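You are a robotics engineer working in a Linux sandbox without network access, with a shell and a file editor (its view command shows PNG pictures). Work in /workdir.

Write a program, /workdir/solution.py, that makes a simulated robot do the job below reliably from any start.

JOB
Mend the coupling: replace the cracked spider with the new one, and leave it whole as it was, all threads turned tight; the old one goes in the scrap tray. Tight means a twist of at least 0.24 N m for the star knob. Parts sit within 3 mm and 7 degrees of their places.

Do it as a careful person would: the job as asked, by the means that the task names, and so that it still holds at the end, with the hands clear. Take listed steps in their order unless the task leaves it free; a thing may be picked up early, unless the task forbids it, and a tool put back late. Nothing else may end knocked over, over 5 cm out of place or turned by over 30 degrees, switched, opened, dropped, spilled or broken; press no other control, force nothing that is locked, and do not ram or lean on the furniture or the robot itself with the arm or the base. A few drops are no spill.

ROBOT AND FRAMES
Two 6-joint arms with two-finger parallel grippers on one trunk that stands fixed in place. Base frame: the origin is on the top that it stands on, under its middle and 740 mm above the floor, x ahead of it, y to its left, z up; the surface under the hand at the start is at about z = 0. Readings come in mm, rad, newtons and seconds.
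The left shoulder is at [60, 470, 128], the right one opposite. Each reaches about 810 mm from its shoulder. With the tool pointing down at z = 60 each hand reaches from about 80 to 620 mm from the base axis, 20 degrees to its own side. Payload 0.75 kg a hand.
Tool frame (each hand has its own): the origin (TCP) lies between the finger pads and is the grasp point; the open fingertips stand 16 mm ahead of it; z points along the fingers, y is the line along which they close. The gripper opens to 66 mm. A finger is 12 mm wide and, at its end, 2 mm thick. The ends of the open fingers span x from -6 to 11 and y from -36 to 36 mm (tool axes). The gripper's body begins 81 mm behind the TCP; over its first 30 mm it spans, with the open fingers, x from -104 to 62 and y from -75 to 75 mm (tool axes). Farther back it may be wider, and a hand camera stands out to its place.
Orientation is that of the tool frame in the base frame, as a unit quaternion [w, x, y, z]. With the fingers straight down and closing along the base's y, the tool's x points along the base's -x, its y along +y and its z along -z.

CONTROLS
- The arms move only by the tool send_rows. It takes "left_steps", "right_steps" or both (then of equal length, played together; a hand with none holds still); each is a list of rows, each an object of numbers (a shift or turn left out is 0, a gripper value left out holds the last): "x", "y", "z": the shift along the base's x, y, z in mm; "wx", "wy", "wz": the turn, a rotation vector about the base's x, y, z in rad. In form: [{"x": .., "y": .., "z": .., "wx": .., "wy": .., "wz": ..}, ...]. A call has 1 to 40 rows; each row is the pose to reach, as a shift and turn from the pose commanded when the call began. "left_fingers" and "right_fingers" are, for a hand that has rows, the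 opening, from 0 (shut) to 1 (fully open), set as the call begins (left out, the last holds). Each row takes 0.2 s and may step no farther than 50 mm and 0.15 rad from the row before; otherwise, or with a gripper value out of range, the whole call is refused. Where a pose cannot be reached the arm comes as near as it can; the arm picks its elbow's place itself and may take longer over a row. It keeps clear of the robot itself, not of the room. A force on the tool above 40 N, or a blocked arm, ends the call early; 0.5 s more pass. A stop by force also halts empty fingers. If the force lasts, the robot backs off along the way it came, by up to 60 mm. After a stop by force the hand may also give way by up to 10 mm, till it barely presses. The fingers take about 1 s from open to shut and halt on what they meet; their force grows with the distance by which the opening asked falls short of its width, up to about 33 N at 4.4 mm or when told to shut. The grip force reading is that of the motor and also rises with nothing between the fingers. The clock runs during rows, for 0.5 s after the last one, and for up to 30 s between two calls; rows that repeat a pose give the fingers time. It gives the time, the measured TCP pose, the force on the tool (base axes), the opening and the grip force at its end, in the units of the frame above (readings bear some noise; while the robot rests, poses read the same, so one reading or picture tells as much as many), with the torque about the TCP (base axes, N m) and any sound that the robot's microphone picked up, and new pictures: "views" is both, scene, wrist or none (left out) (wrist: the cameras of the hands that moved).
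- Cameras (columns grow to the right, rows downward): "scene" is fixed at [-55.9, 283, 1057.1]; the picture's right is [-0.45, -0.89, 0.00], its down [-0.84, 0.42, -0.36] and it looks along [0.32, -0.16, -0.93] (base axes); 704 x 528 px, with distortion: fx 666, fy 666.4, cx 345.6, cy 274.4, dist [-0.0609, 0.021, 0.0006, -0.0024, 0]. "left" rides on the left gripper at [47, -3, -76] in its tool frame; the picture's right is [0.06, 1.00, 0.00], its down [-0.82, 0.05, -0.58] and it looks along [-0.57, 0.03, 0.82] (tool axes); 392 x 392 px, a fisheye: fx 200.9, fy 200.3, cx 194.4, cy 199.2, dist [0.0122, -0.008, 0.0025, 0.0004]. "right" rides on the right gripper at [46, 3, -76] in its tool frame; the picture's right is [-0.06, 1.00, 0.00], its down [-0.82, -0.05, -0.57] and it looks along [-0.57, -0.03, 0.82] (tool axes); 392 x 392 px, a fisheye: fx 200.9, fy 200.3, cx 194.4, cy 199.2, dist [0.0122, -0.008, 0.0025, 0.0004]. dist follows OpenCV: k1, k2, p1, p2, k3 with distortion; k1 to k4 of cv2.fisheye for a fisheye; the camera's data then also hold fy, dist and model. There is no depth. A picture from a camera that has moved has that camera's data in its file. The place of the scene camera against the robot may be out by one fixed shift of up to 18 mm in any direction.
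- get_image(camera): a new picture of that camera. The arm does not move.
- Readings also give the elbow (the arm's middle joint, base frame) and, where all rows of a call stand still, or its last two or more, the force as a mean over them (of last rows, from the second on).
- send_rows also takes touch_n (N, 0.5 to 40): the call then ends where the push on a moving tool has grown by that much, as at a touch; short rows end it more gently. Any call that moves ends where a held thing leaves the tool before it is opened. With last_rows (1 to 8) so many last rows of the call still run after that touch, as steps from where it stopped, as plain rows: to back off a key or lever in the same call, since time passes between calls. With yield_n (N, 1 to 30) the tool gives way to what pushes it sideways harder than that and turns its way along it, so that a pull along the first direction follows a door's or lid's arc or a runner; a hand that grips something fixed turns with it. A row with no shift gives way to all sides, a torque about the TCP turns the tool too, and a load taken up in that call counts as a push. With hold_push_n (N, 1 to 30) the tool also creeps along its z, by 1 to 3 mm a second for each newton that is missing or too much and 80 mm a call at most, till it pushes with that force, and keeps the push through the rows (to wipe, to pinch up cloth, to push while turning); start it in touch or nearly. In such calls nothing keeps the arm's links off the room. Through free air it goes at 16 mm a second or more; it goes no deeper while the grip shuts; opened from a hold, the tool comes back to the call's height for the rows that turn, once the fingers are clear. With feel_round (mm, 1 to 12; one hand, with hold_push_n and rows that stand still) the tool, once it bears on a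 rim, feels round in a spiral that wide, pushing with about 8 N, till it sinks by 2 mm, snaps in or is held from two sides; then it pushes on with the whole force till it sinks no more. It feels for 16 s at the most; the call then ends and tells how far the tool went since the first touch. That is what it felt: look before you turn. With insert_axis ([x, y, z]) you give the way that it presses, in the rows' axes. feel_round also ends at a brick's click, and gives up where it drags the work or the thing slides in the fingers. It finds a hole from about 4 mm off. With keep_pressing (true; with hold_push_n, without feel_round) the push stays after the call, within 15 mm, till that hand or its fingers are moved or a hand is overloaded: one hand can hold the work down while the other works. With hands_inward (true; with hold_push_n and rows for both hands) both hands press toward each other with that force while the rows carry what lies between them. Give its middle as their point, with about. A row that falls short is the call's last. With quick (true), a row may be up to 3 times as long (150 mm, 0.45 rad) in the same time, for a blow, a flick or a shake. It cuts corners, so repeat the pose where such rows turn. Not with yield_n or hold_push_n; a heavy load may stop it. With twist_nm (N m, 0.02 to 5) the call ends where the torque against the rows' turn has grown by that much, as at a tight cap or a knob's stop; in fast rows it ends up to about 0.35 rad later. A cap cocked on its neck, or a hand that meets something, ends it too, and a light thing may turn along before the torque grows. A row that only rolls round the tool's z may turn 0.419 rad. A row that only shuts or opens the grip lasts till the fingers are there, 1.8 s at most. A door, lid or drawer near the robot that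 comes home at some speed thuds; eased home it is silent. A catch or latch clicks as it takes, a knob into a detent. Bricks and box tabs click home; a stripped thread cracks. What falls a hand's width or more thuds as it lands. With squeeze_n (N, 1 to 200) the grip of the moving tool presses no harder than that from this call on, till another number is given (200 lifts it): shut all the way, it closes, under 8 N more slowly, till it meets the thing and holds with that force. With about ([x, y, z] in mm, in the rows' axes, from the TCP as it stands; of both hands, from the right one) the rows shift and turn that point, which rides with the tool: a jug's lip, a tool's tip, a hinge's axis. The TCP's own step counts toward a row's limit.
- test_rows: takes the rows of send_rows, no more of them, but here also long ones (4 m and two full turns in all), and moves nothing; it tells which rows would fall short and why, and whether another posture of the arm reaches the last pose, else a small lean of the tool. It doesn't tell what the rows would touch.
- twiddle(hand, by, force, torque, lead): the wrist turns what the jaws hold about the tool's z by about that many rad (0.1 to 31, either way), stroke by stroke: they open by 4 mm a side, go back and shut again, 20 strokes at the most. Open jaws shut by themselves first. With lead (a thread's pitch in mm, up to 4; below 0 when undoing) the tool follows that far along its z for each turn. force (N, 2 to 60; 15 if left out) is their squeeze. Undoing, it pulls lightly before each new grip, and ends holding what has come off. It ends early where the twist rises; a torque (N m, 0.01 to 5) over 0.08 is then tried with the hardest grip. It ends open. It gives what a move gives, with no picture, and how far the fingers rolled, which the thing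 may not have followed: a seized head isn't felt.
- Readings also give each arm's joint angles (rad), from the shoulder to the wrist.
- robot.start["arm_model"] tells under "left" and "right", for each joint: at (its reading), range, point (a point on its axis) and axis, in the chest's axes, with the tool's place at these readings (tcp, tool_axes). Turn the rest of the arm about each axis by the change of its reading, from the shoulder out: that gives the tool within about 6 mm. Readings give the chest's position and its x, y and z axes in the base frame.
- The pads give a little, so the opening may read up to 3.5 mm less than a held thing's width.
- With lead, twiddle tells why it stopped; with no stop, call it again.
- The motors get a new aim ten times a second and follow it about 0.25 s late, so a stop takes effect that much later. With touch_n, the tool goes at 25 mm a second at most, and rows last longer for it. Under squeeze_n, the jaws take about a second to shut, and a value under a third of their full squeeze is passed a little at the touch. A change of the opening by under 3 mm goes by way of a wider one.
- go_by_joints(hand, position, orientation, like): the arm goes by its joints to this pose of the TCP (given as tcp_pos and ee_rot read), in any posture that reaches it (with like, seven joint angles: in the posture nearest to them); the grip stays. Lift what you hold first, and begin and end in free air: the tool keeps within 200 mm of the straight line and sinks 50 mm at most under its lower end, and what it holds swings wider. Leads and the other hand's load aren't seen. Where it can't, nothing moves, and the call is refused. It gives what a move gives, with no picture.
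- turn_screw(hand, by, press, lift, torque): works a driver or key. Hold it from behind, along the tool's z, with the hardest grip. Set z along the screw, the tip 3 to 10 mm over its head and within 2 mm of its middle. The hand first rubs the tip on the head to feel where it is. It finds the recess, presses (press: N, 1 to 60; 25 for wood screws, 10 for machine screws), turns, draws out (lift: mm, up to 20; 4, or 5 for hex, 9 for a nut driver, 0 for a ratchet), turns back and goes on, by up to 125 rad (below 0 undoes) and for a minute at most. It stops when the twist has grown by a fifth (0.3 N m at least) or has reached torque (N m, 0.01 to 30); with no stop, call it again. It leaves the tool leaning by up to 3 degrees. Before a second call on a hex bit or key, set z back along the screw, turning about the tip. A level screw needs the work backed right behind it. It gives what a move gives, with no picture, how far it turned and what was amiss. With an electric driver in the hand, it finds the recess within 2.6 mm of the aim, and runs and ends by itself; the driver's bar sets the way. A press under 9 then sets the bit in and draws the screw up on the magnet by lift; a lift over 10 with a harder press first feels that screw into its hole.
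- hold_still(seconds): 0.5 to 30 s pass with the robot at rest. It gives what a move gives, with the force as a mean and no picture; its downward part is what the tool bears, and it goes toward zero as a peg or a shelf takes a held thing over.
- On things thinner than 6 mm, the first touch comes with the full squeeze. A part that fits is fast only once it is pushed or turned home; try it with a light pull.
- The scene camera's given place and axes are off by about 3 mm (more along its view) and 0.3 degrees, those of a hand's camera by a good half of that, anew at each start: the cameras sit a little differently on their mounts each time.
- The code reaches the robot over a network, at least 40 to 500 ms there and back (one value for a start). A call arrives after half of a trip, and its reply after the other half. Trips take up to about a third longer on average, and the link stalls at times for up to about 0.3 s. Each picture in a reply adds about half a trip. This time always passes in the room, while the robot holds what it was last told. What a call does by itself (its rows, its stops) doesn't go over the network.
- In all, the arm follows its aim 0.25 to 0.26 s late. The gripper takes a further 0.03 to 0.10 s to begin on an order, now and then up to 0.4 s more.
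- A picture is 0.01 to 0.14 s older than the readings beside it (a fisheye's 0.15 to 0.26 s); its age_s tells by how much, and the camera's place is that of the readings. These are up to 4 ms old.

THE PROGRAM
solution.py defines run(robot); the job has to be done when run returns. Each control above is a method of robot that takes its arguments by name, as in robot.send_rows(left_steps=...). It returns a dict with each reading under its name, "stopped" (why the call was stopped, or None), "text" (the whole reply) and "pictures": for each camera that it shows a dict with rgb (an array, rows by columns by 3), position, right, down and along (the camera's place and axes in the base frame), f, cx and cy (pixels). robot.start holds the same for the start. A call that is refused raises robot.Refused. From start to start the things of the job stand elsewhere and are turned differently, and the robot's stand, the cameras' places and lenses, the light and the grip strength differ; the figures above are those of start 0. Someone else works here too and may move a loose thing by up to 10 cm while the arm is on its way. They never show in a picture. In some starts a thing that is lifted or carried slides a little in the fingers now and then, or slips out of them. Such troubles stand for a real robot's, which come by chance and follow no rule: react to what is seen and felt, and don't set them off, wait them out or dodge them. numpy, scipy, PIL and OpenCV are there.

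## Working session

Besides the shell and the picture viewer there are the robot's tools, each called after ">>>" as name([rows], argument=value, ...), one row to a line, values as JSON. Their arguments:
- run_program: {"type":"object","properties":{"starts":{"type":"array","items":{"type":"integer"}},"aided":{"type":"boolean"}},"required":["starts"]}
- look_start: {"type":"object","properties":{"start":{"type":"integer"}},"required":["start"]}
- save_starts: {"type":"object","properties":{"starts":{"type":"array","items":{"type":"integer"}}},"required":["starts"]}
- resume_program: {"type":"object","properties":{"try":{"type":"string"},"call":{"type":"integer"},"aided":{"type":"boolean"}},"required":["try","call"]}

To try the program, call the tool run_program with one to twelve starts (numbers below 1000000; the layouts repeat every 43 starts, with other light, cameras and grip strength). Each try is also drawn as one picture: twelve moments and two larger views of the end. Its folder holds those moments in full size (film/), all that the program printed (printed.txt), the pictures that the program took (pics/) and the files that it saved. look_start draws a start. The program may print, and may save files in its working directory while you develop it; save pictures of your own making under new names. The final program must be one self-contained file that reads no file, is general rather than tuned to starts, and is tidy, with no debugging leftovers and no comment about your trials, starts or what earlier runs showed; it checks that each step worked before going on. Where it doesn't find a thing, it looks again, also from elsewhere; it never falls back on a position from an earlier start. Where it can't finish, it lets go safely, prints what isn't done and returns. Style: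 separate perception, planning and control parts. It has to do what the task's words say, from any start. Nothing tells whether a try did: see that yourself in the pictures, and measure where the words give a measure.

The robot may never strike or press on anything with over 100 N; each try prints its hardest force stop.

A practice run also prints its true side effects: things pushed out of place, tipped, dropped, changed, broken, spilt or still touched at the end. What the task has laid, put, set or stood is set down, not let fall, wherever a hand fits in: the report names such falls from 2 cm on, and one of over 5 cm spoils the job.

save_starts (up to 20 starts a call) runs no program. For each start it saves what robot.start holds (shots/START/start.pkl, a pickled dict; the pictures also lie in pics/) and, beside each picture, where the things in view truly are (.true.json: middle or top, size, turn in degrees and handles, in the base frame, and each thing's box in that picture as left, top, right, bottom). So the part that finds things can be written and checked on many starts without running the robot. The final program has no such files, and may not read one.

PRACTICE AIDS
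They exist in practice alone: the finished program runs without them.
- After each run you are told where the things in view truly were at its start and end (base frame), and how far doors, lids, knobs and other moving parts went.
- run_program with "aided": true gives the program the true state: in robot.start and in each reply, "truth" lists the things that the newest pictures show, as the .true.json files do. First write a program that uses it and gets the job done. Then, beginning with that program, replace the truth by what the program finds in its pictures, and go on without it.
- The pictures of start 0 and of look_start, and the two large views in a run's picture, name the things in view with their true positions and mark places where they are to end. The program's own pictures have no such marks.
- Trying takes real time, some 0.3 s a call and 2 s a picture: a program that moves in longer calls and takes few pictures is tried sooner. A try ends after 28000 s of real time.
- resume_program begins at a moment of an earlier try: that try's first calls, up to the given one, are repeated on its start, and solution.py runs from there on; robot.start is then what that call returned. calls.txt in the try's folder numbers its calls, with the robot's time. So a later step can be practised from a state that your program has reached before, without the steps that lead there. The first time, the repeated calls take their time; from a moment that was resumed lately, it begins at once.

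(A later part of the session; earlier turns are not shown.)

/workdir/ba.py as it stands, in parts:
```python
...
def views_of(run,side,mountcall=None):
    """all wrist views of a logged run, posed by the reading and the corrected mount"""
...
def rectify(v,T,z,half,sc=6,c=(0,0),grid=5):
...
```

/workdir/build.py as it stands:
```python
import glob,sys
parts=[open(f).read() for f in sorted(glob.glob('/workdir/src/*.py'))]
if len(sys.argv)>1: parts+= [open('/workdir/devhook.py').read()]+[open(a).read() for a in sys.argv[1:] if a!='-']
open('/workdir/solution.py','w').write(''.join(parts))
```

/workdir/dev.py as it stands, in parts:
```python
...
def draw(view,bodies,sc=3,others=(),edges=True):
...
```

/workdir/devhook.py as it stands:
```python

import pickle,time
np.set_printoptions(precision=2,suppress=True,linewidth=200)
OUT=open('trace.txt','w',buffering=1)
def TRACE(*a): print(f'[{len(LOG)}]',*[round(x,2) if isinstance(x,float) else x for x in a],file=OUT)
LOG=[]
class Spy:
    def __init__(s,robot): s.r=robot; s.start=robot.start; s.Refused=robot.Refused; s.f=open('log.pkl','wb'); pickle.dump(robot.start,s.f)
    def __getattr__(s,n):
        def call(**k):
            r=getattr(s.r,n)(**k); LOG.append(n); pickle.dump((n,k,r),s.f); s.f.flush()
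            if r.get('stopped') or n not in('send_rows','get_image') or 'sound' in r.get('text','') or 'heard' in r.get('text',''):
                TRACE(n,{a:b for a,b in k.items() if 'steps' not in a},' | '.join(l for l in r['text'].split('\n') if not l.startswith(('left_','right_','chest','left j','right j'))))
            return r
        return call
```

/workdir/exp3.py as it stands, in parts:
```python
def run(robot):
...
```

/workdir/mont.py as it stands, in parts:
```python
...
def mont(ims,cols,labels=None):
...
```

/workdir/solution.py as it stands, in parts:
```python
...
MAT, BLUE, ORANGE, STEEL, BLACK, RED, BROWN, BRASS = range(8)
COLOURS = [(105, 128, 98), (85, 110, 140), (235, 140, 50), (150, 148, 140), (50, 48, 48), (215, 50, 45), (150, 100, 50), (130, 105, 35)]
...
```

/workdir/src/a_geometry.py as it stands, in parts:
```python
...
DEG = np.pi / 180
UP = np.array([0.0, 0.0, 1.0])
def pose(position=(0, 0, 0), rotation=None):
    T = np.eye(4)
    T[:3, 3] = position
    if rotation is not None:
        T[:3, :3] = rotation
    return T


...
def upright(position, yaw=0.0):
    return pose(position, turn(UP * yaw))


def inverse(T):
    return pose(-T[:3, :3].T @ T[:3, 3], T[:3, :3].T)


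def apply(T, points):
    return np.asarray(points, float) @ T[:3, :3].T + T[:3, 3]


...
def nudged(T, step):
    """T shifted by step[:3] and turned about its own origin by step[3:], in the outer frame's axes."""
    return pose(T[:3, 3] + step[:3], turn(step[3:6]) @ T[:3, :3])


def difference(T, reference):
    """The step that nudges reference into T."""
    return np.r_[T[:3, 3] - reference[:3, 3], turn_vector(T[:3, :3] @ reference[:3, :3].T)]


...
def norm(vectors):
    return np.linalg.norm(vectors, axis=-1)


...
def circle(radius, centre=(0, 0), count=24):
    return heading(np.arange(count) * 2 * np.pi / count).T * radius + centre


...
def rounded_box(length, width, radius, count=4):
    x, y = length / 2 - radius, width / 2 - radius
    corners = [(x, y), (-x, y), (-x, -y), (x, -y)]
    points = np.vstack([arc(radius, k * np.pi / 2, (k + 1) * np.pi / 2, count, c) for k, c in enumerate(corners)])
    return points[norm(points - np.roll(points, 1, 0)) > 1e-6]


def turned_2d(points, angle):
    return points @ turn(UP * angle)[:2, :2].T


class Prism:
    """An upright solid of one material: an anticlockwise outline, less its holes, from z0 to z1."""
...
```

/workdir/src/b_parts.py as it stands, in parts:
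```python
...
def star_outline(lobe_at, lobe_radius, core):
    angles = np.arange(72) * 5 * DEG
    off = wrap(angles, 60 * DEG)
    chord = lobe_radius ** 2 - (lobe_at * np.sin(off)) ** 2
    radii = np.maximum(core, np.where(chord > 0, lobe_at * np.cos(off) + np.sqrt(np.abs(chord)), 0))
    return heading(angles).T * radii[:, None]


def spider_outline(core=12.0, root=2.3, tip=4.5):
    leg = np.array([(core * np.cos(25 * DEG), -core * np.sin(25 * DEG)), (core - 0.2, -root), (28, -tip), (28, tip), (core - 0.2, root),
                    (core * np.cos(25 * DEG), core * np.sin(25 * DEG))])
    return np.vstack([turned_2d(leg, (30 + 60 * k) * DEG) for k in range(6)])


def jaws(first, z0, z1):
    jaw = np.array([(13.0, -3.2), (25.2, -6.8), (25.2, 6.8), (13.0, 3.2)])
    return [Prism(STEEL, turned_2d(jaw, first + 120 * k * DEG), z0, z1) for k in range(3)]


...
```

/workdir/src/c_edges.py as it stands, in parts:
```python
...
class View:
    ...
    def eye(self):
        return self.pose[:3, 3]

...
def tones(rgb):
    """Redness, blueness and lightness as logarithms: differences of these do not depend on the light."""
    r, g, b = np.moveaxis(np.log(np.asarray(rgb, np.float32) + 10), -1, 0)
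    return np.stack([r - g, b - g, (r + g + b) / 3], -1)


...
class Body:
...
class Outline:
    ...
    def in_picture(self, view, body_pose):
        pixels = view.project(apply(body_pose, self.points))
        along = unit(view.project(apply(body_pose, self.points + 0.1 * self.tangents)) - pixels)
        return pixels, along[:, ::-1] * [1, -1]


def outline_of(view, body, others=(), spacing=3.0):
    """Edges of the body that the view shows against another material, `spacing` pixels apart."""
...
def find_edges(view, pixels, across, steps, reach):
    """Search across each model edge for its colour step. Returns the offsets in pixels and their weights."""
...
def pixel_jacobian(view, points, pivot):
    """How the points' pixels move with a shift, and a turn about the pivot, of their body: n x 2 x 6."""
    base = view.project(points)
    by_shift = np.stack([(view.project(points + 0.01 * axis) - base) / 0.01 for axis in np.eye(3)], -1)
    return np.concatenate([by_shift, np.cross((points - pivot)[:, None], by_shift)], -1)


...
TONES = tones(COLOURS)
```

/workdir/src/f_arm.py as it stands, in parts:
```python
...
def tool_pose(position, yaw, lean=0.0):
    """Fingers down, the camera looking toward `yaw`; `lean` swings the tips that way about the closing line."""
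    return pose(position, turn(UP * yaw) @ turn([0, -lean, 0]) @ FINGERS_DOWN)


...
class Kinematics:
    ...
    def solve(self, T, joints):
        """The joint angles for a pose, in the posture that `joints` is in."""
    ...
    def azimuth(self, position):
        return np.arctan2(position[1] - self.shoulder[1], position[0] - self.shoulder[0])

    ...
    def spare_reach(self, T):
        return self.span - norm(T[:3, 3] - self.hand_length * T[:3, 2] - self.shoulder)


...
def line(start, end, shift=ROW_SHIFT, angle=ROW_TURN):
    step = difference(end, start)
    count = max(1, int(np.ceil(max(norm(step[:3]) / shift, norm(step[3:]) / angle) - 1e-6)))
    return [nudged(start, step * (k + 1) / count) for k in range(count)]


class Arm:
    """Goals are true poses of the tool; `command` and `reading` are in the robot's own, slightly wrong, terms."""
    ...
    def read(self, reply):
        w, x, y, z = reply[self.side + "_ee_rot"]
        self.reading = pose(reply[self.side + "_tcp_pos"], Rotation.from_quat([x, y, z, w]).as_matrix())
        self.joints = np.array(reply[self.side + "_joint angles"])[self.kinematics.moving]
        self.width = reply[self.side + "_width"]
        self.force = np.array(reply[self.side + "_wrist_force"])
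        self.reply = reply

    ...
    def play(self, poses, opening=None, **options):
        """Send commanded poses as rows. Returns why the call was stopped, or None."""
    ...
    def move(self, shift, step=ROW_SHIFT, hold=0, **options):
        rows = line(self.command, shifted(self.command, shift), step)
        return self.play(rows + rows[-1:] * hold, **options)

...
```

View /workdir/v/m1.png

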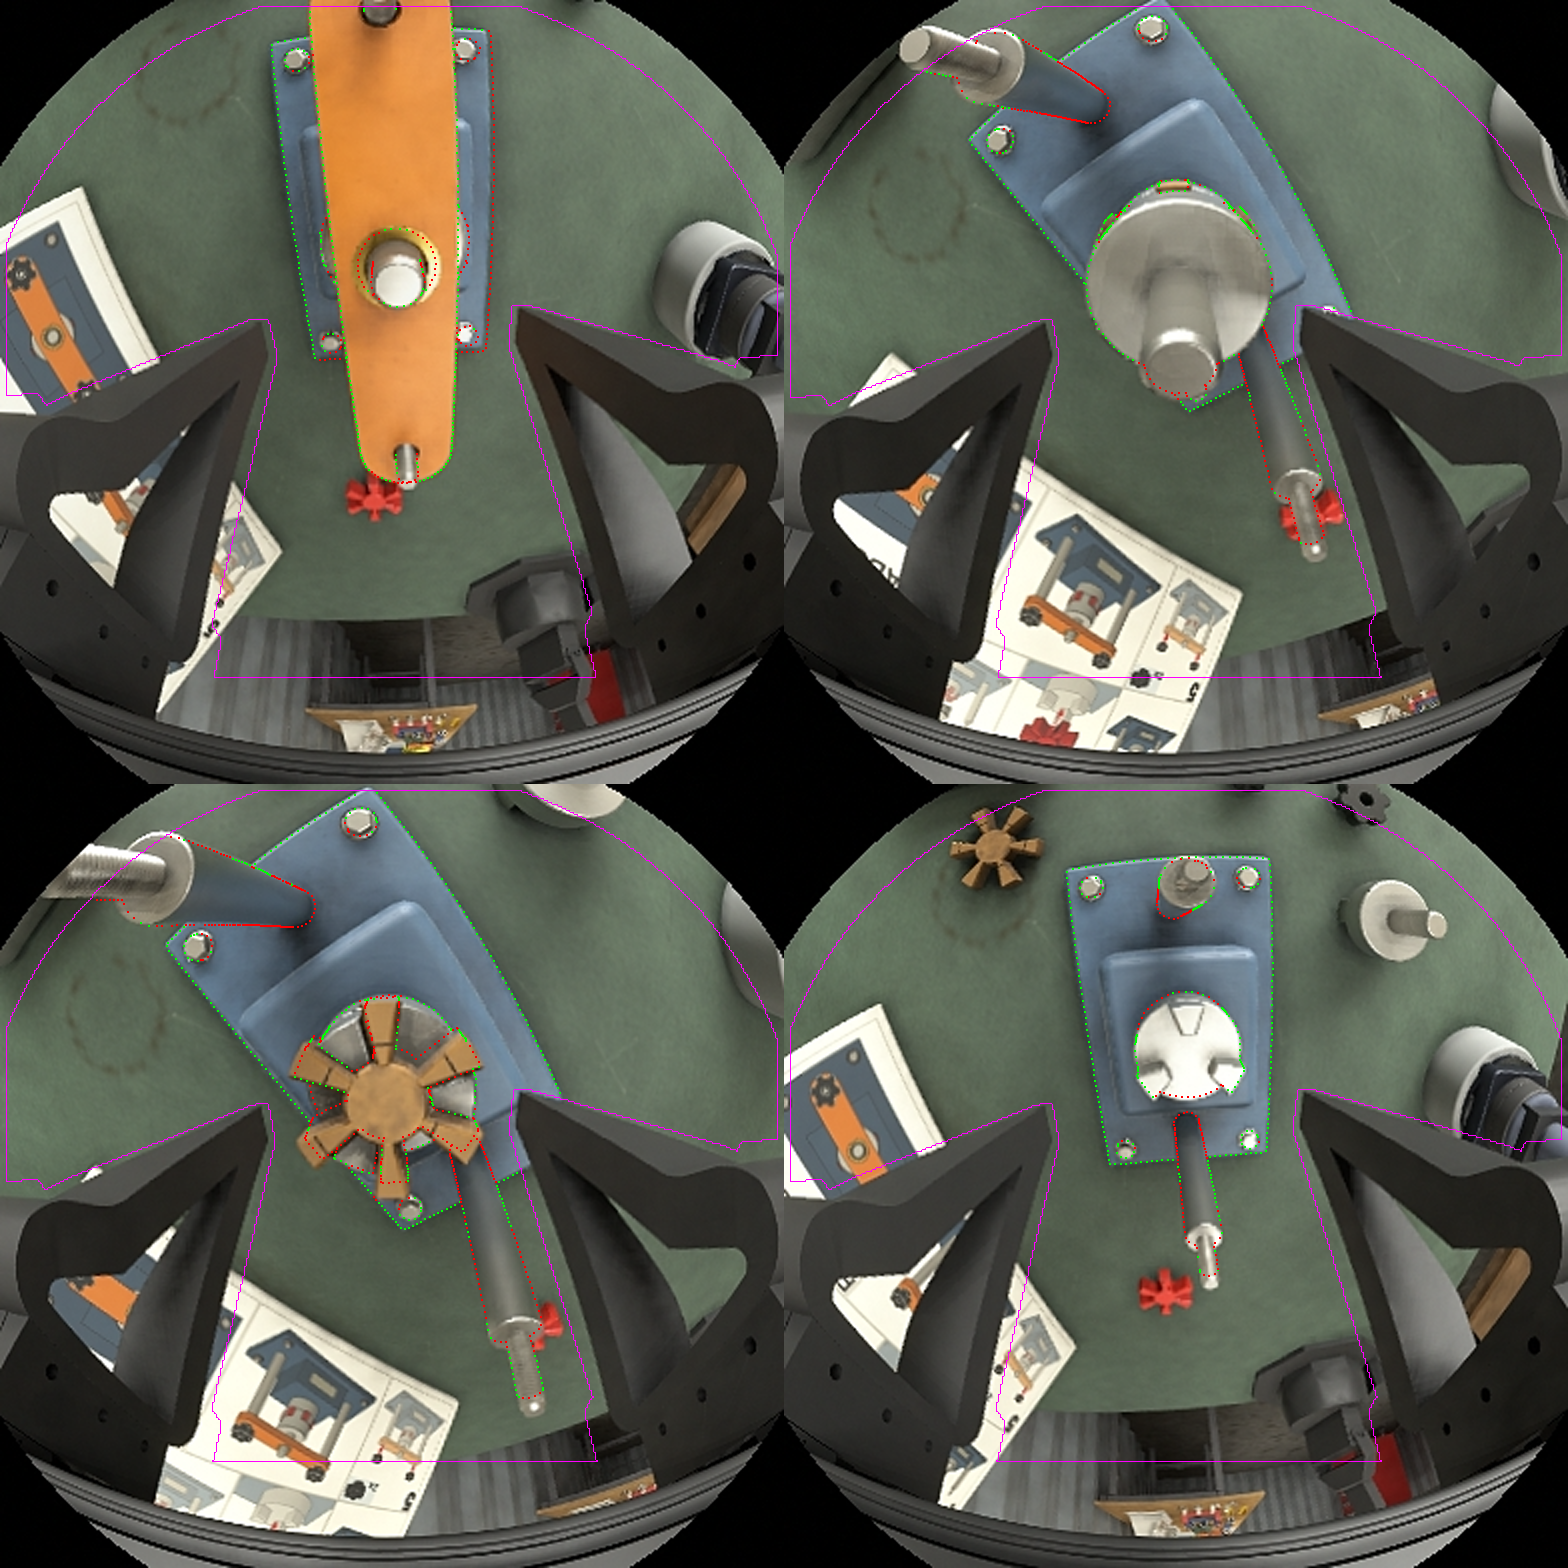

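```bash
cd /workdir && cat > t2.py <<'EOF'
exec(open('ba.py').read())
FACE=8; COLOURS.append((205,203,195)); TONES=tones(COLOURS)
L,V=views_of('009','right'); P=pickle.load(open('poses009.pkl','rb'))
for i in P: V[i].pose=P[i]
F=upright([245,-50,0],-90*DEG)
D=dict(pl=105,pw=60,ph=10,pz0=0.0,bx=91,by=46,br=6.5,bz=15,hr=26,hz0=55,hz=75,postr=9,postz=125,studr=4,studz=149,upz0=92,upz=112,shr=7,shz=151,brl=93,brw=18,brz0=125,brz=137,bush=11.5,core=12,root=2.3,tip=4.5,leg=28,spz=91,kat=14,kr=4,kcore=13.5,kz0=146,kz=158,px=75,j0=13,j1=25.2,jw0=3.2,jw1=6.8,jz=90)
SIG={k:3.0 for k in D}; SIG.update(px=.01,brz=.05,brz0=.3,postz=.1,kz=.3,spz=.3,shz=.3,pz0=1.,hz=.5,brl=.3,leg=.5)
def face(outline,z,m=FACE): return Prism(m,outline,z-.02,z+.02)
def model(i,d):
    S=[Prism(BLUE,rounded_box(2*d['pl'],2*d['pw'],1.5),d['pz0'],d['ph']),Prism(BLUE,rounded_box(84,72,6),10,55,trust=0),Prism(STEEL,circle(d['hr'],count=36),d['hz0'],d['hz'])]
    S+=[Prism(FACE,circle(d['br'],(x*d['bx'],y*d['by']),12),d['ph'],d['bz']) for x in(-1,1) for y in(-1,1)]
    for s in(-1,1):
        at=(s*d['px'],0)
        S+=[Prism(STEEL,circle(d['postr'],at),10,d['postz']-.1,trust=0),Prism(STEEL,circle(d['studr'],at,16),125,d['studz']-.1,trust=.5),face(circle(d['studr']-.5,at,16),d['studz'])]
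        if i>=112: S+=[face(circle(d['postr'],at),d['postz'])]
        if i<12: S+=[Prism(BLACK,star_outline(d['kat'],d['kr'],d['kcore'])+at,d['kz0'],d['kz']),Prism(BLACK,circle(7,at),137,d['kz0'])]
    jaw=np.array([(d['j0'],-d['jw0']),(d['j1'],-d['jw1']),(d['j1'],d['jw1']),(d['j0'],d['jw0'])])
    S+=[Prism(STEEL,turned_2d(jaw,120*k*DEG),75,d['jz']) for k in range(3)]
    if i<197:
        o=spider_outline(d['core'],d['root'],d['tip']); r=norm(o); o[r>20]*=d['leg']/28; S+=[Prism(BROWN,o,75,d['spz'])]
    if i<153: S+=[Prism(STEEL,circle(d['hr'],count=36),d['upz0'],d['upz']),Prism(STEEL,circle(d['shr']),112,d['shz'])]+jaws(60*DEG,77,92)
    if i<112: S+=[Prism(ORANGE,rounded_box(2*d['brl'],2*d['brw'],d['brw']-.01,9),d['brz0'],d['brz'],[circle(8),circle(4.8,(-75,0),16),circle(4.8,(75,0),16)]),Prism(BRASS,circle(d['bush']),136.9,137.1,[circle(8)],trust=.3)]
    return S
def anchors(S,pts):
    """each contour point as (solid, segment, share, height share)"""
    out=[]
    best=np.full(len(pts),1e9); A=np.zeros((len(pts),4))
    for n,s in enumerate(S):
        rel=pts[:,None,:2]-s.start; t=np.clip((rel*s.run).sum(-1)/np.maximum((s.run**2).sum(-1),1e-12),0,1); dist=norm(rel-t[...,None]*s.run)
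        k=dist.argmin(1); r=np.arange(len(pts)); e=dist[r,k]+np.abs(pts[:,2]-np.clip(pts[:,2],s.z0,s.z1))
        m=e<best-1e-9; best[m]=e[m]; A[m]=np.c_[np.full(len(pts),n),k,t[r,k],(pts[:,2]-s.z0)/(s.z1-s.z0)][m]
    return A
def place(S,A):
    out=np.zeros((len(A),3))
    for n,s in enumerate(S):
        m=A[:,0]==n; k=A[m,1].astype(int); out[m]=np.c_[s.start[k]+s.run[k]*A[m,2:3],s.z0+A[m,3]*(s.z1-s.z0)]
    return out
names=list(D); D0=dict(D); use=list(P)
for it,reach in enumerate((5,4,4,3,3,2,2,2)):
    n=len(names)+6*len(use); H=np.zeros((n,n)); g=np.zeros(n); sup=[]
    cache={}
    for k,i in enumerate(use):
        v=V[i]; key=(i<12,i<112,i<153,i<197)
        if key not in cache: cache[key]=(model(i,D),[model(i,{**D,a:D[a]+.01}) for a in names])
        S,SD=cache[key]; o=outline_of(v,Body(S,F)); px,ac=o.in_picture(v,F); off,w=find_edges(v,px,ac,o.steps,reach)
        Jp=np.einsum('ni,nij->nj',ac,pixel_jacobian(v,apply(F,o.points),F[:3,3])); A=anchors(S,o.points); p0=place(S,A)
        Jd=np.stack([(((place(s,A)-p0)/.01@F[:3,:3].T)*Jp[:,:3]).sum(1) for s in SD],1)
        w=w*o.trust/(1+(off/(reach*.5))**2)**2; J=np.c_[Jd,Jp]; idx=np.r_[np.arange(len(names)),len(names)+6*k+np.arange(6)]
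        H[np.ix_(idx,idx)]+=(J.T*w)@J; g[idx]+=(J.T*w)@off; sup.append(np.mean((w>.15)&(np.abs(off)<1)))
    sg=np.array([SIG[a] for a in names]); H[np.arange(len(names)),np.arange(len(names))]+=10/sg**2; g[:len(names)]-=10*np.array([D[a]-D0[a] for a in names])/sg**2
    x=np.linalg.solve(H+1e-4*np.eye(n),g)
    for a,dx in zip(names,x): D[a]+=dx
    for k,i in enumerate(use): V[i].pose=F@inverse(nudged(F,x[len(names)+6*k:][:6]))@V[i].pose
    print(it,round(np.mean(sup),3),{a:round(float(D[a]),2) for a in names} if it in(3,7) else '')
for i in use:
    d=difference(V[i].pose@inverse(V[i].mount),V[i].reading); print(i,d[:3],d[3:]/DEG,V[i].joints)
pickle.dump(({i:V[i].pose for i in use},D),open('poses009b.pkl','wb'))
cv2.imwrite('v/m1.png',mont([draw(V[i],[Body(model(i,D),F)],2) for i in (104,148,192,227)],2))
EOF
time python3 t2.py
```

```text
0 0.695 
1 0.789 
2 0.805 
3 0.809 {'pl': 105.31, 'pw': 59.83, 'ph': 6.66, 'pz0': 0.84, 'bx': 90.95, 'by': 45.57, 'br': 6.3, 'bz': 12.38, 'hr': 25.76, 'hz0': 55.18, 'hz': 75.05, 'postr': 9.09, 'postz': 124.99, 'studr': 3.93, 'studz': 150.1, 'upz0': 90.47, 'upz': 110.16, 'shr': 7.45, 'shz': 150.83, 'brl': 93.09, 'brw': 18.1, 'brz0': 125.01, 'brz': 137.0, 'bush': 12.43, 'core': 12.45, 'root': 2.88, 'tip': 4.98, 'leg': 27.86, 'spz': 91.07, 'kat': 13.4, 'kr': 4.72, 'kcore': 13.92, 'kz0': 146.19, 'kz': 157.97, 'px': 75.0, 'j0': 12.88, 'j1': 25.03, 'jw0': 2.24, 'jw1': 6.91, 'jz': 88.99}
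4 0.809 
5 0.803 
6 0.805 
7 0.805 {'pl': 105.15, 'pw': 59.74, 'ph': 7.01, 'pz0': 0.77, 'bx': 90.71, 'by': 45.35, 'br': 6.43, 'bz': 12.57, 'hr': 25.79, 'hz0': 55.29, 'hz': 75.04, 'postr': 9.09, 'postz': 124.99, 'studr': 3.94, 'studz': 151.23, 'upz0': 90.67, 'upz': 110.14, 'shr': 7.42, 'shz': 150.89, 'brl': 93.06, 'brw': 18.09, 'brz0': 125.01, 'brz': 137.0, 'bush': 12.6, 'core': 12.53, 'root': 3.03, 'tip': 5.03, 'leg': 27.84, 'spz': 91.03, 'kat': 13.42, 'kr': 4.69, 'kcore': 13.9, 'kz0': 146.16, 'kz': 157.98, 'px': 75.0, 'j0': 12.98, 'j1': 25.09, 'jw0': 2.33, 'jw1': 7.03, 'jz': 88.9}
4 [-1.5  -1.54  2.01] [0.05 0.67 1.3 ] [ 1.2  -0.22  1.84  0.01  1.55  0.3 ]
6 [-0.8  -0.86  0.75] [0.23 0.46 1.31] [ 1.09  0.11  1.51 -0.01  1.53  0.03]
10 [-0.28 -0.66  1.12] [-0.41 -0.16  1.41] [ 1.08  0.12  1.56 -0.02  1.46  2.68]
97 [-0.54 -1.7  -0.67] [0.1  0.5  1.16] [ 1.12 -0.09  2.14  0.    1.02  0.02]
100 [-0.29 -0.68  0.58] [0.11 0.54 1.54] [ 1.14  0.4   1.08  0.04  1.62 -0.39]
104 [-0.06 -0.15 -0.03] [-0.12  0.62  1.44] [ 1.16  0.38  1.23  0.01  1.51 -0.39]
108 [ 0.18 -0.28 -0.17] [-0.23  0.68  1.37] [ 1.16  0.36  1.35 -0.02  1.42 -0.39]
133 [ 1.23 -0.95  0.44] [-0.01  1.01  1.34] [ 1.35  0.23  1.41 -0.11  1.53  1.37]
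135 [-0.5 -0.8  0.1] [-0.03  0.59  1.31] [ 1.18 -0.01  1.73 -0.04  1.39  0.31]
137 [-0.13 -1.49  2.19] [-0.03  0.58  1.45] [ 0.95  0.01  1.7   0.05  1.42 -0.59]
139 [-0.27 -0.62  1.05] [0.08 0.53 1.52] [ 1.09  0.34  1.26  0.04  1.5  -0.46]
141 [-0.49 -0.45  0.02] [0.12 0.2  1.41] [ 1.18  0.4   1.17 -0.08  1.55  0.7 ]
144 [-0.23 -0.74  0.55] [0.17 0.4  1.4 ] [ 1.14  0.4   1.13 -0.02  1.56  0.12]
148 [ 0.13 -0.8  -0.08] [0.09 0.52 1.27] [ 1.16  0.39  1.33 -0.02  1.41  0.13]
152 [ 0.18 -0.8  -0.32] [0.08 0.48 1.15] [ 1.16  0.38  1.42 -0.    1.34  0.13]
177 [ 0.06 -0.77  0.85] [-0.07  0.91  1.5 ] [ 1.4   0.24  1.41 -0.11  1.56  1.42]
179 [-0.   -1.15  0.37] [0.08 0.82 1.38] [ 1.23 -0.01  1.73 -0.04  1.42  0.36]
181 [-0.38 -1.49  1.79] [0.11 0.64 1.37] [ 1.    0.01  1.7   0.04  1.44 -0.55]
183 [-0.06 -0.85  0.44] [0.18 0.68 1.36] [ 1.13  0.34  1.26  0.04  1.54 -0.41]
185 [-0.29 -0.43 -0.12] [0.09 0.35 1.35] [ 1.22  0.4   1.17 -0.07  1.58  0.74]
188 [-0.15 -0.68  0.4 ] [0.23 0.51 1.47] [ 1.18  0.41  1.11 -0.02  1.61  0.16]
192 [-0.01 -1.03 -0.55] [0.14 0.58 1.24] [ 1.16  0.39  1.39 -0.01  1.36  0.14]
196 [ 0.22 -1.04 -0.75] [0.13 0.49 1.09] [ 1.16  0.4   1.47 -0.02  1.27  0.14]
221 [ 1.86 -1.31  1.03] [0.11 1.34 1.55] [ 1.36  0.24  1.39 -0.11  1.57  1.38]
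223 [-0.27 -1.09  0.6 ] [-0.03  0.74  1.34] [ 1.19 -0.02  1.73 -0.04  1.43  0.32]
225 [-0.16 -1.8   2.34] [0.11 0.65 1.38] [ 0.97  0.01  1.69  0.05  1.45 -0.58]
227 [-0.3  -0.84  0.58] [0.17 0.57 1.42] [ 1.11  0.34  1.26  0.04  1.55 -0.43]
229 [-0.39 -0.62  0.06] [0.16 0.26 1.44] [ 1.19  0.4   1.17 -0.07  1.58  0.71]
232 [-1.27 -2.02  1.28] [-0.11  0.84  1.27] [ 1.24 -0.13  2.04 -0.01  1.23  0.07]
234 [-0.37 -1.03  0.85] [-0.59  0.94  1.26] [ 1.18 -0.09  1.99  0.09  1.31 -1.22]
236 [ 0.38 -1.24  0.47] [-0.2   1.01  1.4 ] [ 1.23 -0.01  1.9  -0.11  1.3   1.28]
real	0m17.433s
user	0m23.060s
sys	0m0.558s
```

View /workdir/v/m1.png

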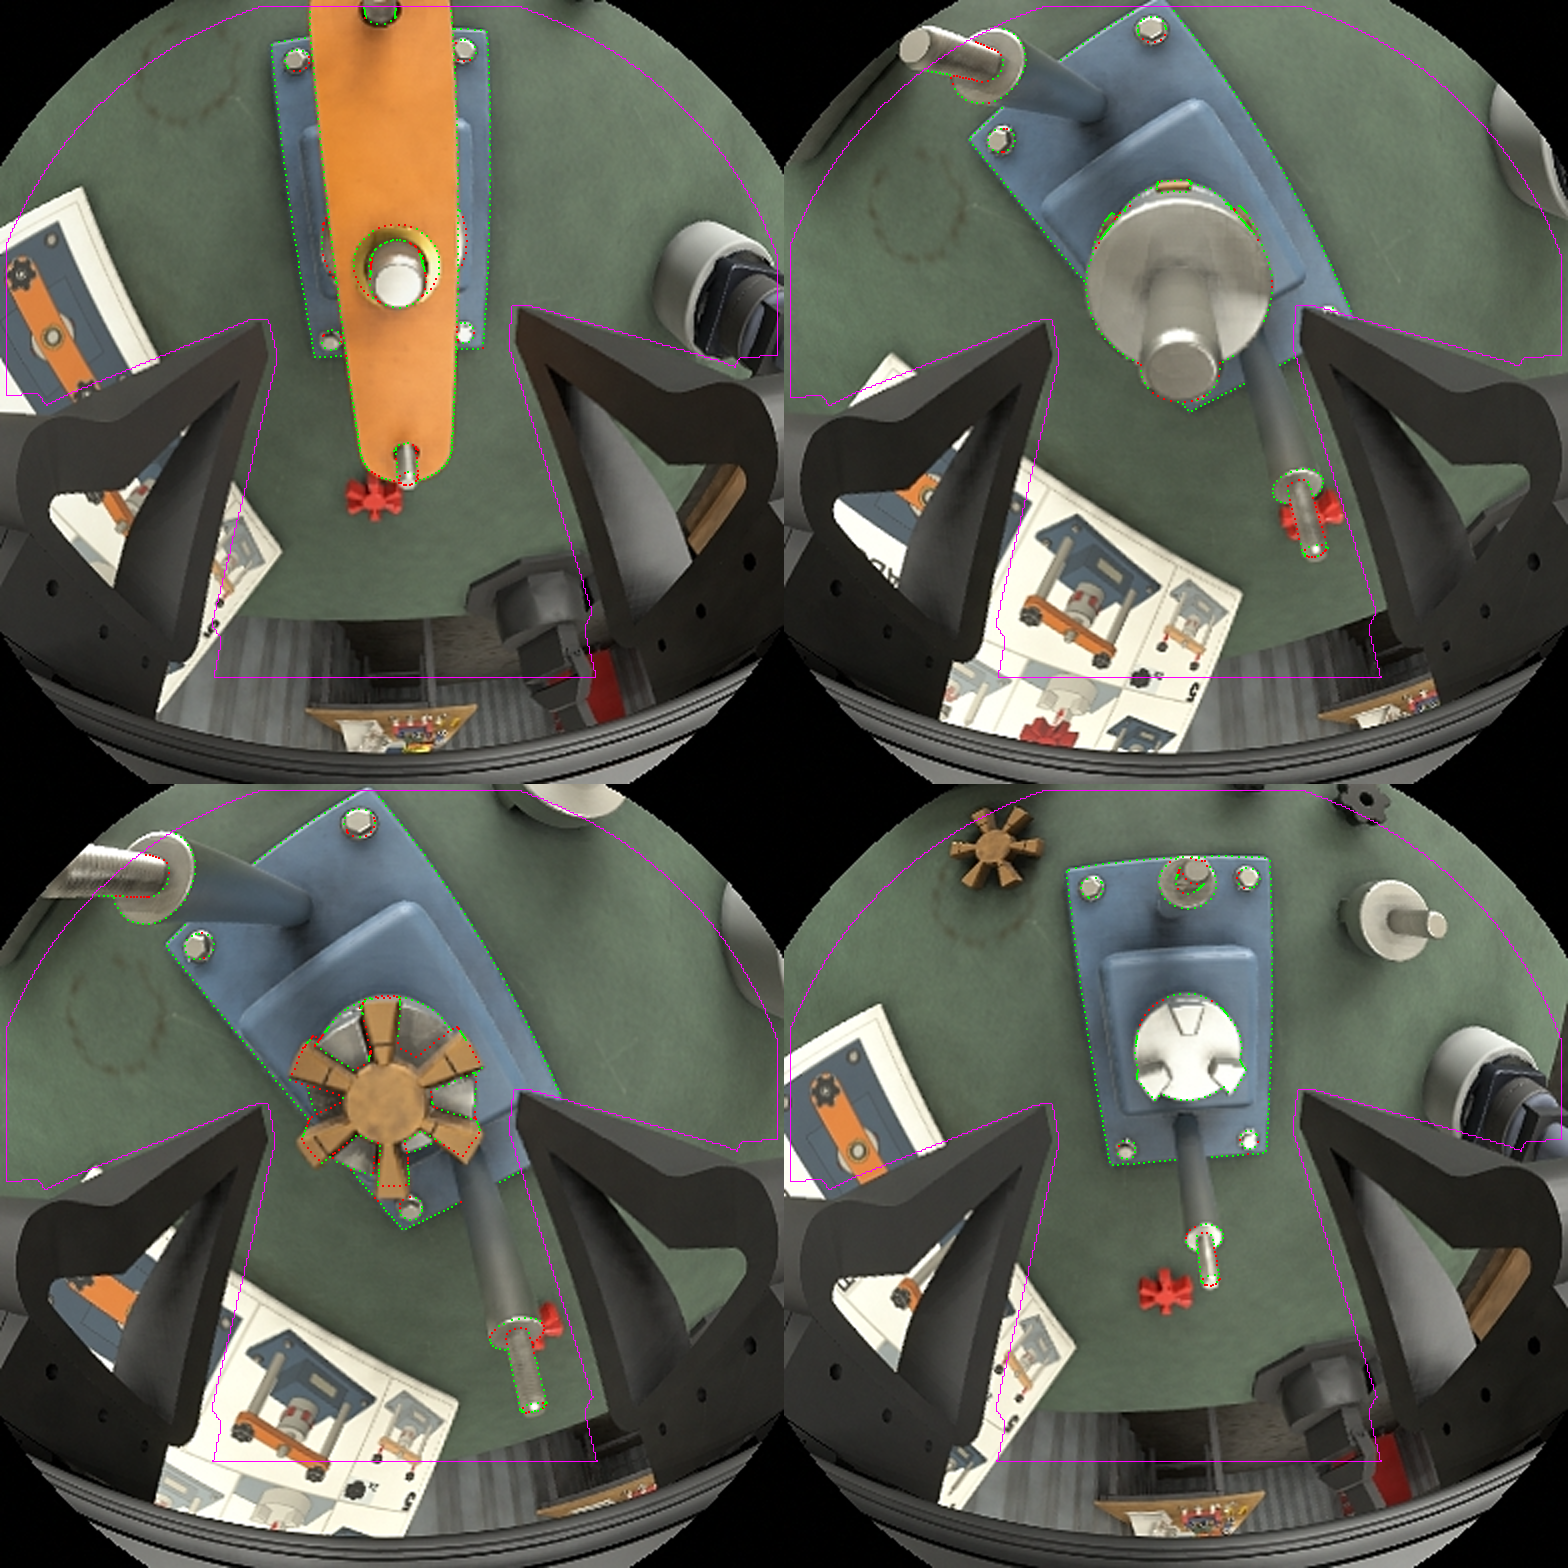

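```bash
cd /workdir && cat > t3.py <<'EOF'
exec(open('ba.py').read())
L,V=views_of('009','right'); P,D=pickle.load(open('poses009b.pkl','rb'))
for i in P: V[i].pose=P[i]
F=upright([245,-50,0],-90*DEG)
for i in (177,192,196): print([ (t['centre'],t['foot_top_z'],t['tilt']) for t in V[i].truth if t['name']=='cracked spider'])
ims=[rectify(V[196],F,91,35,6),rectify(V[192],F,91,35,6),rectify(V[183],F,91,35,6),rectify(V[227],F,89,35,6),rectify(V[229],F,89,35,6),rectify(V[227],F,55,52,420/104,grid=10),rectify(V[108],F,137,35,6),rectify(V[10],F,158,35,6,(75,0)),rectify(V[100],F,137,35,6,(75,0))]
cv2.imwrite('v/m1.png',mont(ims,3))
EOF
python3 t3.py
```

```text
[([245.0, -50.0, 89.0], [75.0, 103.0], 11)]
[([245.0, -50.0, 89.0], [75.0, 103.0], 11)]
[([245.0, -50.0, 89.0], [75.0, 103.0], 11)]
```

View /workdir/v/m1.png

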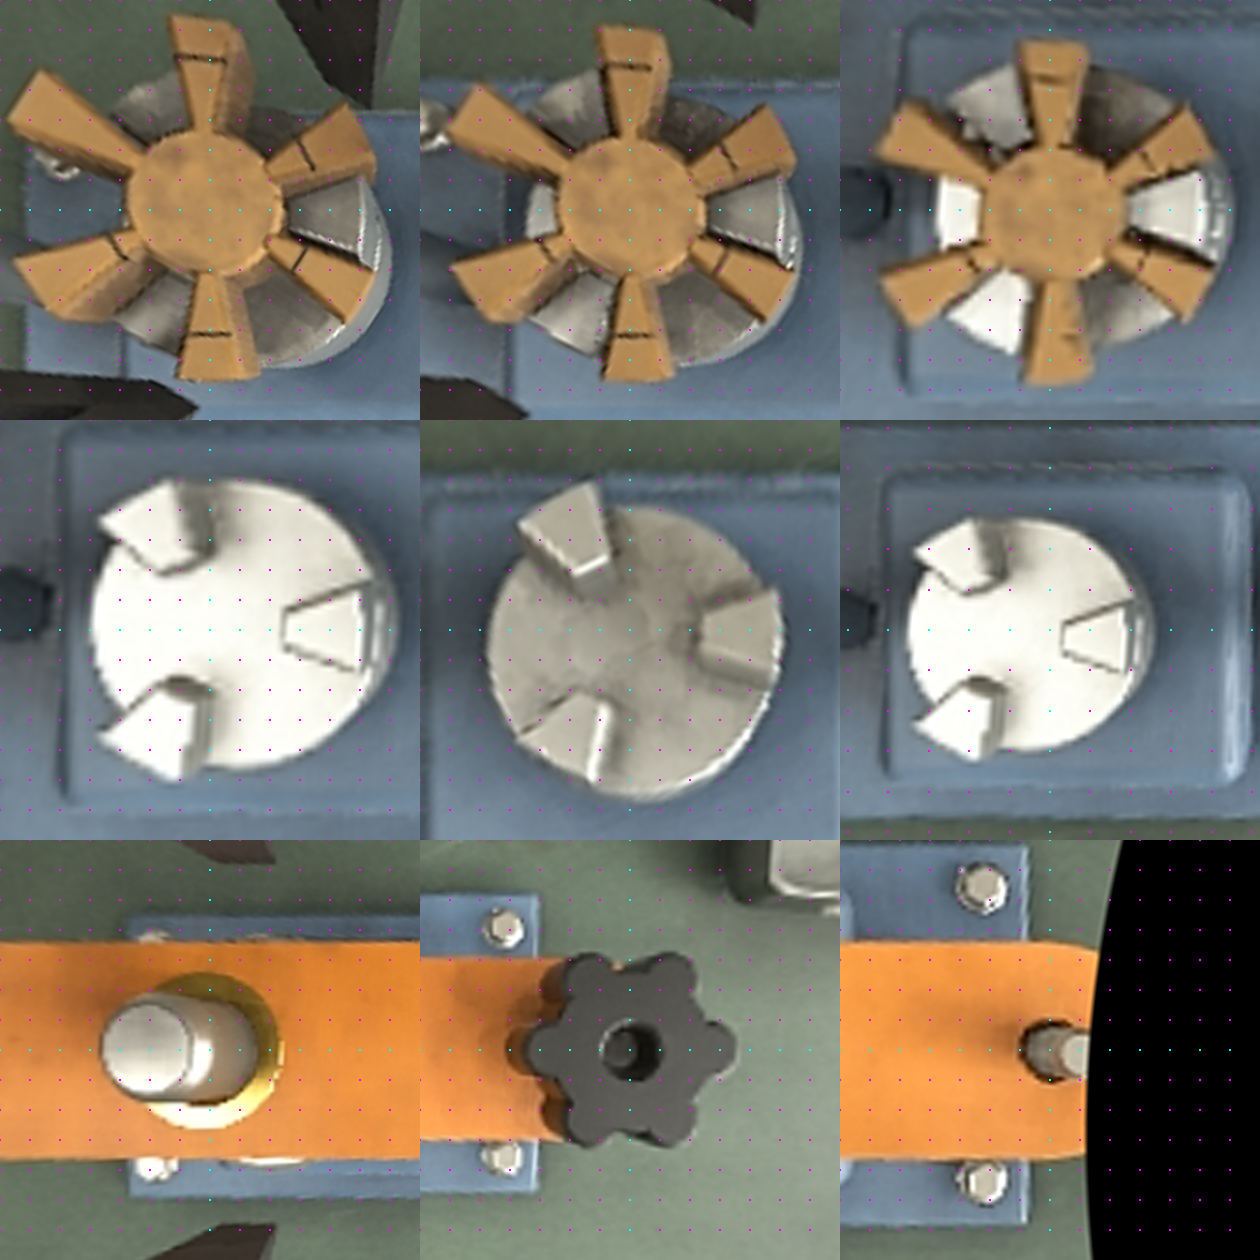

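```bash
cd /workdir
cat > exp4.py <<'EOF'
def run(robot):
    robot=Spy(robot); rng=np.random.default_rng(1)
    arms=[Arm(robot,s) for s in('left','right')]
    for a,sg in zip(arms,(1,-1)): a.play(line(a.command,tool_pose([250,380*sg,300],0)))
    for a,sg in zip(arms,(1,-1)):
        def sync(T):
            x,y,z,w=Rotation.from_matrix(T[:3,:3]).as_quat()
            a.read(robot.go_by_joints(hand=a.side,position=list(T[:3,3]),orientation=[w,x,y,z])); a.command=T
        sync(a.command)
        for k in range(9):
            while True:
                p=np.array([rng.uniform(130,300),sg*rng.uniform(-40,300),rng.uniform(190,215)]); T=tool_pose(p,a.kinematics.azimuth(p)+rng.uniform(-1,1))
                if a.kinematics.spare_reach(T)>12: break
            a.play(line(a.command,T))
            if k in(3,6): sync(T)
            a.move(UP*20,10); a.move(-UP*20,10); 
            if k%3==0:
                a.move(UP*20,4,hold=2); a.move(-UP*20,4,hold=2); a.play([a.command]*5)
        a.play(line(a.command,tool_pose([250,380*sg,300],0)))
EOF
python3 build.py exp4.py
```

```text
(no output)
```

>>> run_program(starts=[21,3,5])

```text
start 21: the program ran to its end; ended at 131 s after 82 calls; force stops 0; side effects: none; picture: runs/010_start21/film.png
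truly, at the start (base frame, mm): new spider middle [275.0, 211.0, 8.0], turned -63.0 degrees; upper hub middle [245.0, -50.0, 114.0], turned -90.0 degrees; bearing bridge middle [245.0, -50.0, 131.0], turned -90.0 degrees; star knob middle [245.0, 25.0, 148.0], turned -90.0 degrees; star knob middle [245.0, -125.0, 148.0], turned -90.0 degrees; cracked spider middle [245.0, -50.0, 83.0], turned -90.0 degrees; scrap tray top [345.0, -300.0, 4.0], turned -94.0 degrees; scrap tray middle [345.0, -300.0, 15.0], turned -94.0 degrees; leaflet middle [518.0, 121.0, 133.0], turned -82.0 degrees; inner plate middle [305.0, -500.0, 16.0], turned -89.0 degrees; inner plate middle [365.0, -500.0, 16.0], turned -92.0 degrees; plate rest middle [365.0, -500.0, 7.0], turned -90.0 degrees; inner plate middle [425.0, -500.0, 16.0], turned -89.0 degrees
truly, at the end (base frame, mm): new spider middle [275.0, 211.0, 8.0], turned -63.0 degrees; upper hub middle [245.0, -50.0, 114.0], turned -90.0 degrees; bearing bridge middle [245.0, -50.0, 131.0], turned -90.0 degrees; star knob middle [245.0, 25.0, 148.0], turned -90.0 degrees; star knob middle [245.0, -125.0, 148.0], turned -90.0 degrees; cracked spider middle [245.0, -50.0, 83.0], turned -90.0 degrees; scrap tray top [345.0, -300.0, 4.0], turned -94.0 degrees; inner plate middle [305.0, -500.0, 16.0], turned -89.0 degrees; scrap tray middle [345.0, -300.0, 15.0], turned -94.0 degrees; inner plate middle [365.0, -500.0, 16.0], turned -92.0 degrees; plate rest middle [365.0, -500.0, 7.0], turned -90.0 degrees; inner plate middle [425.0, -500.0, 16.0], turned -89.0 degrees; pin link middle [210.0, -605.0, 23.0], turned -93.0 degrees; bush link middle [415.0, -620.0, 14.0], turned -88.0 degrees; leaflet middle [518.0, 121.0, 133.0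], turned -82.0 degrees

start 3: the program ran to its end; ended at 156 s after 82 calls; force stops 0; side effects: none; picture: runs/010_start3/film.png
truly, at the start (base frame, mm): new spider middle [359.0, 31.0, 8.0], turned 112.0 degrees; upper hub middle [245.0, -50.0, 114.0], turned -90.0 degrees; bearing bridge middle [245.0, -50.0, 131.0], turned -90.0 degrees; star knob middle [245.0, 25.0, 148.0], turned -90.0 degrees; star knob middle [245.0, -125.0, 148.0], turned -90.0 degrees; cracked spider middle [245.0, -50.0, 83.0], turned -90.0 degrees; scrap tray top [345.0, -300.0, 4.0], turned -94.0 degrees; scrap tray middle [345.0, -300.0, 15.0], turned -94.0 degrees; leaflet middle [554.0, 199.0, 133.0], turned -88.0 degrees; inner plate middle [305.0, -500.0, 16.0], turned -89.0 degrees; inner plate middle [365.0, -500.0, 16.0], turned -92.0 degrees; plate rest middle [365.0, -500.0, 7.0], turned -90.0 degrees; inner plate middle [425.0, -500.0, 16.0], turned -89.0 degrees
truly, at the end (base frame, mm): new spider middle [359.0, 31.0, 8.0], turned 112.0 degrees; upper hub middle [245.0, -50.0, 114.0], turned -90.0 degrees; bearing bridge middle [245.0, -50.0, 131.0], turned -90.0 degrees; star knob middle [245.0, 25.0, 148.0], turned -90.0 degrees; star knob middle [245.0, -125.0, 148.0], turned -90.0 degrees; cracked spider middle [245.0, -50.0, 83.0], turned -90.0 degrees; scrap tray top [345.0, -300.0, 4.0], turned -94.0 degrees; inner plate middle [305.0, -500.0, 16.0], turned -89.0 degrees; scrap tray middle [345.0, -300.0, 15.0], turned -94.0 degrees; inner plate middle [365.0, -500.0, 16.0], turned -92.0 degrees; plate rest middle [365.0, -500.0, 7.0], turned -90.0 degrees; inner plate middle [425.0, -500.0, 16.0], turned -89.0 degrees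; pin link middle [210.0, -605.0, 23.0], turned -93.0 degrees; leaflet middle [554.0, 199.0, 133.0], turned -88.0 degrees; bush link middle [415.0, -620.0, 14.0], turned -88.0 degrees

start 5: the program ran to its end; ended at 135 s after 82 calls; force stops 0; side effects: none; picture: runs/010_start5/film.png
truly, at the start (base frame, mm): new spider middle [186.0, 90.0, 8.0], turned -154.0 degrees; upper hub middle [295.0, 100.0, 114.0], turned -90.0 degrees; bearing bridge middle [295.0, 100.0, 131.0], turned -90.0 degrees; star knob middle [295.0, 175.0, 148.0], turned -90.0 degrees; star knob middle [295.0, 25.0, 148.0], turned -90.0 degrees; cracked spider middle [295.0, 100.0, 83.0], turned -90.0 degrees; scrap tray top [395.0, -150.0, 4.0], turned -94.0 degrees; pin link middle [260.0, -455.0, 23.0], turned -93.0 degrees; inner plate middle [355.0, -350.0, 16.0], turned -89.0 degrees; pin link middle [260.0, -585.0, 23.0], turned -86.0 degrees; leaflet middle [527.0, 304.0, 133.0], turned -109.0 degrees; inner plate middle [415.0, -350.0, 16.0], turned -92.0 degrees; bush link middle [465.0, -470.0, 14.0], turned -88.0 degrees; plate rest middle [415.0, -350.0, 7.0], turned -90.0 degrees; inner plate middle [475.0, -350.0, 16.0], turned -89.0 degrees; bush link middle [469.0, -600.0, 14.0], turned -94.0 degrees
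truly, at the end (base frame, mm): new spider middle [186.0, 90.0, 8.0], turned -154.0 degrees; upper hub middle [295.0, 100.0, 114.0], turned -90.0 degrees; bearing bridge middle [295.0, 100.0, 131.0], turned -90.0 degrees; star knob middle [295.0, 175.0, 148.0], turned -90.0 degrees; star knob middle [295.0, 25.0, 148.0], turned -90.0 degrees; cracked spider middle [295.0, 100.0, 83.0], turned -90.0 degrees; scrap tray top [395.0, -150.0, 4.0], turned -94.0 degrees; pin link middle [260.0, -455.0, 23.0], turned -93.0 degrees; inner plate middle [355.0, -350.0, 16.0], turned -89.0 degrees; inner plate middle [415.0, -350.0, 16.0], turned -92.0 degrees; plate rest middle [415.0, -350.0, 7.0], turned -90.0 degrees; pin link middle [260.0, -585.0, 23.0], turned -86.0 degrees; leaflet middle [527.0, 304.0, 133.0], turned -109.0 degrees; inner plate middle [475.0, -350.0, 16.0], turned -89.0 degrees; bush link middle [465.0, -470.0, 14.0], turned -88.0 degrees; scrap tray middle [395.0, -150.0, 15.0], turned -94.0 degrees
```

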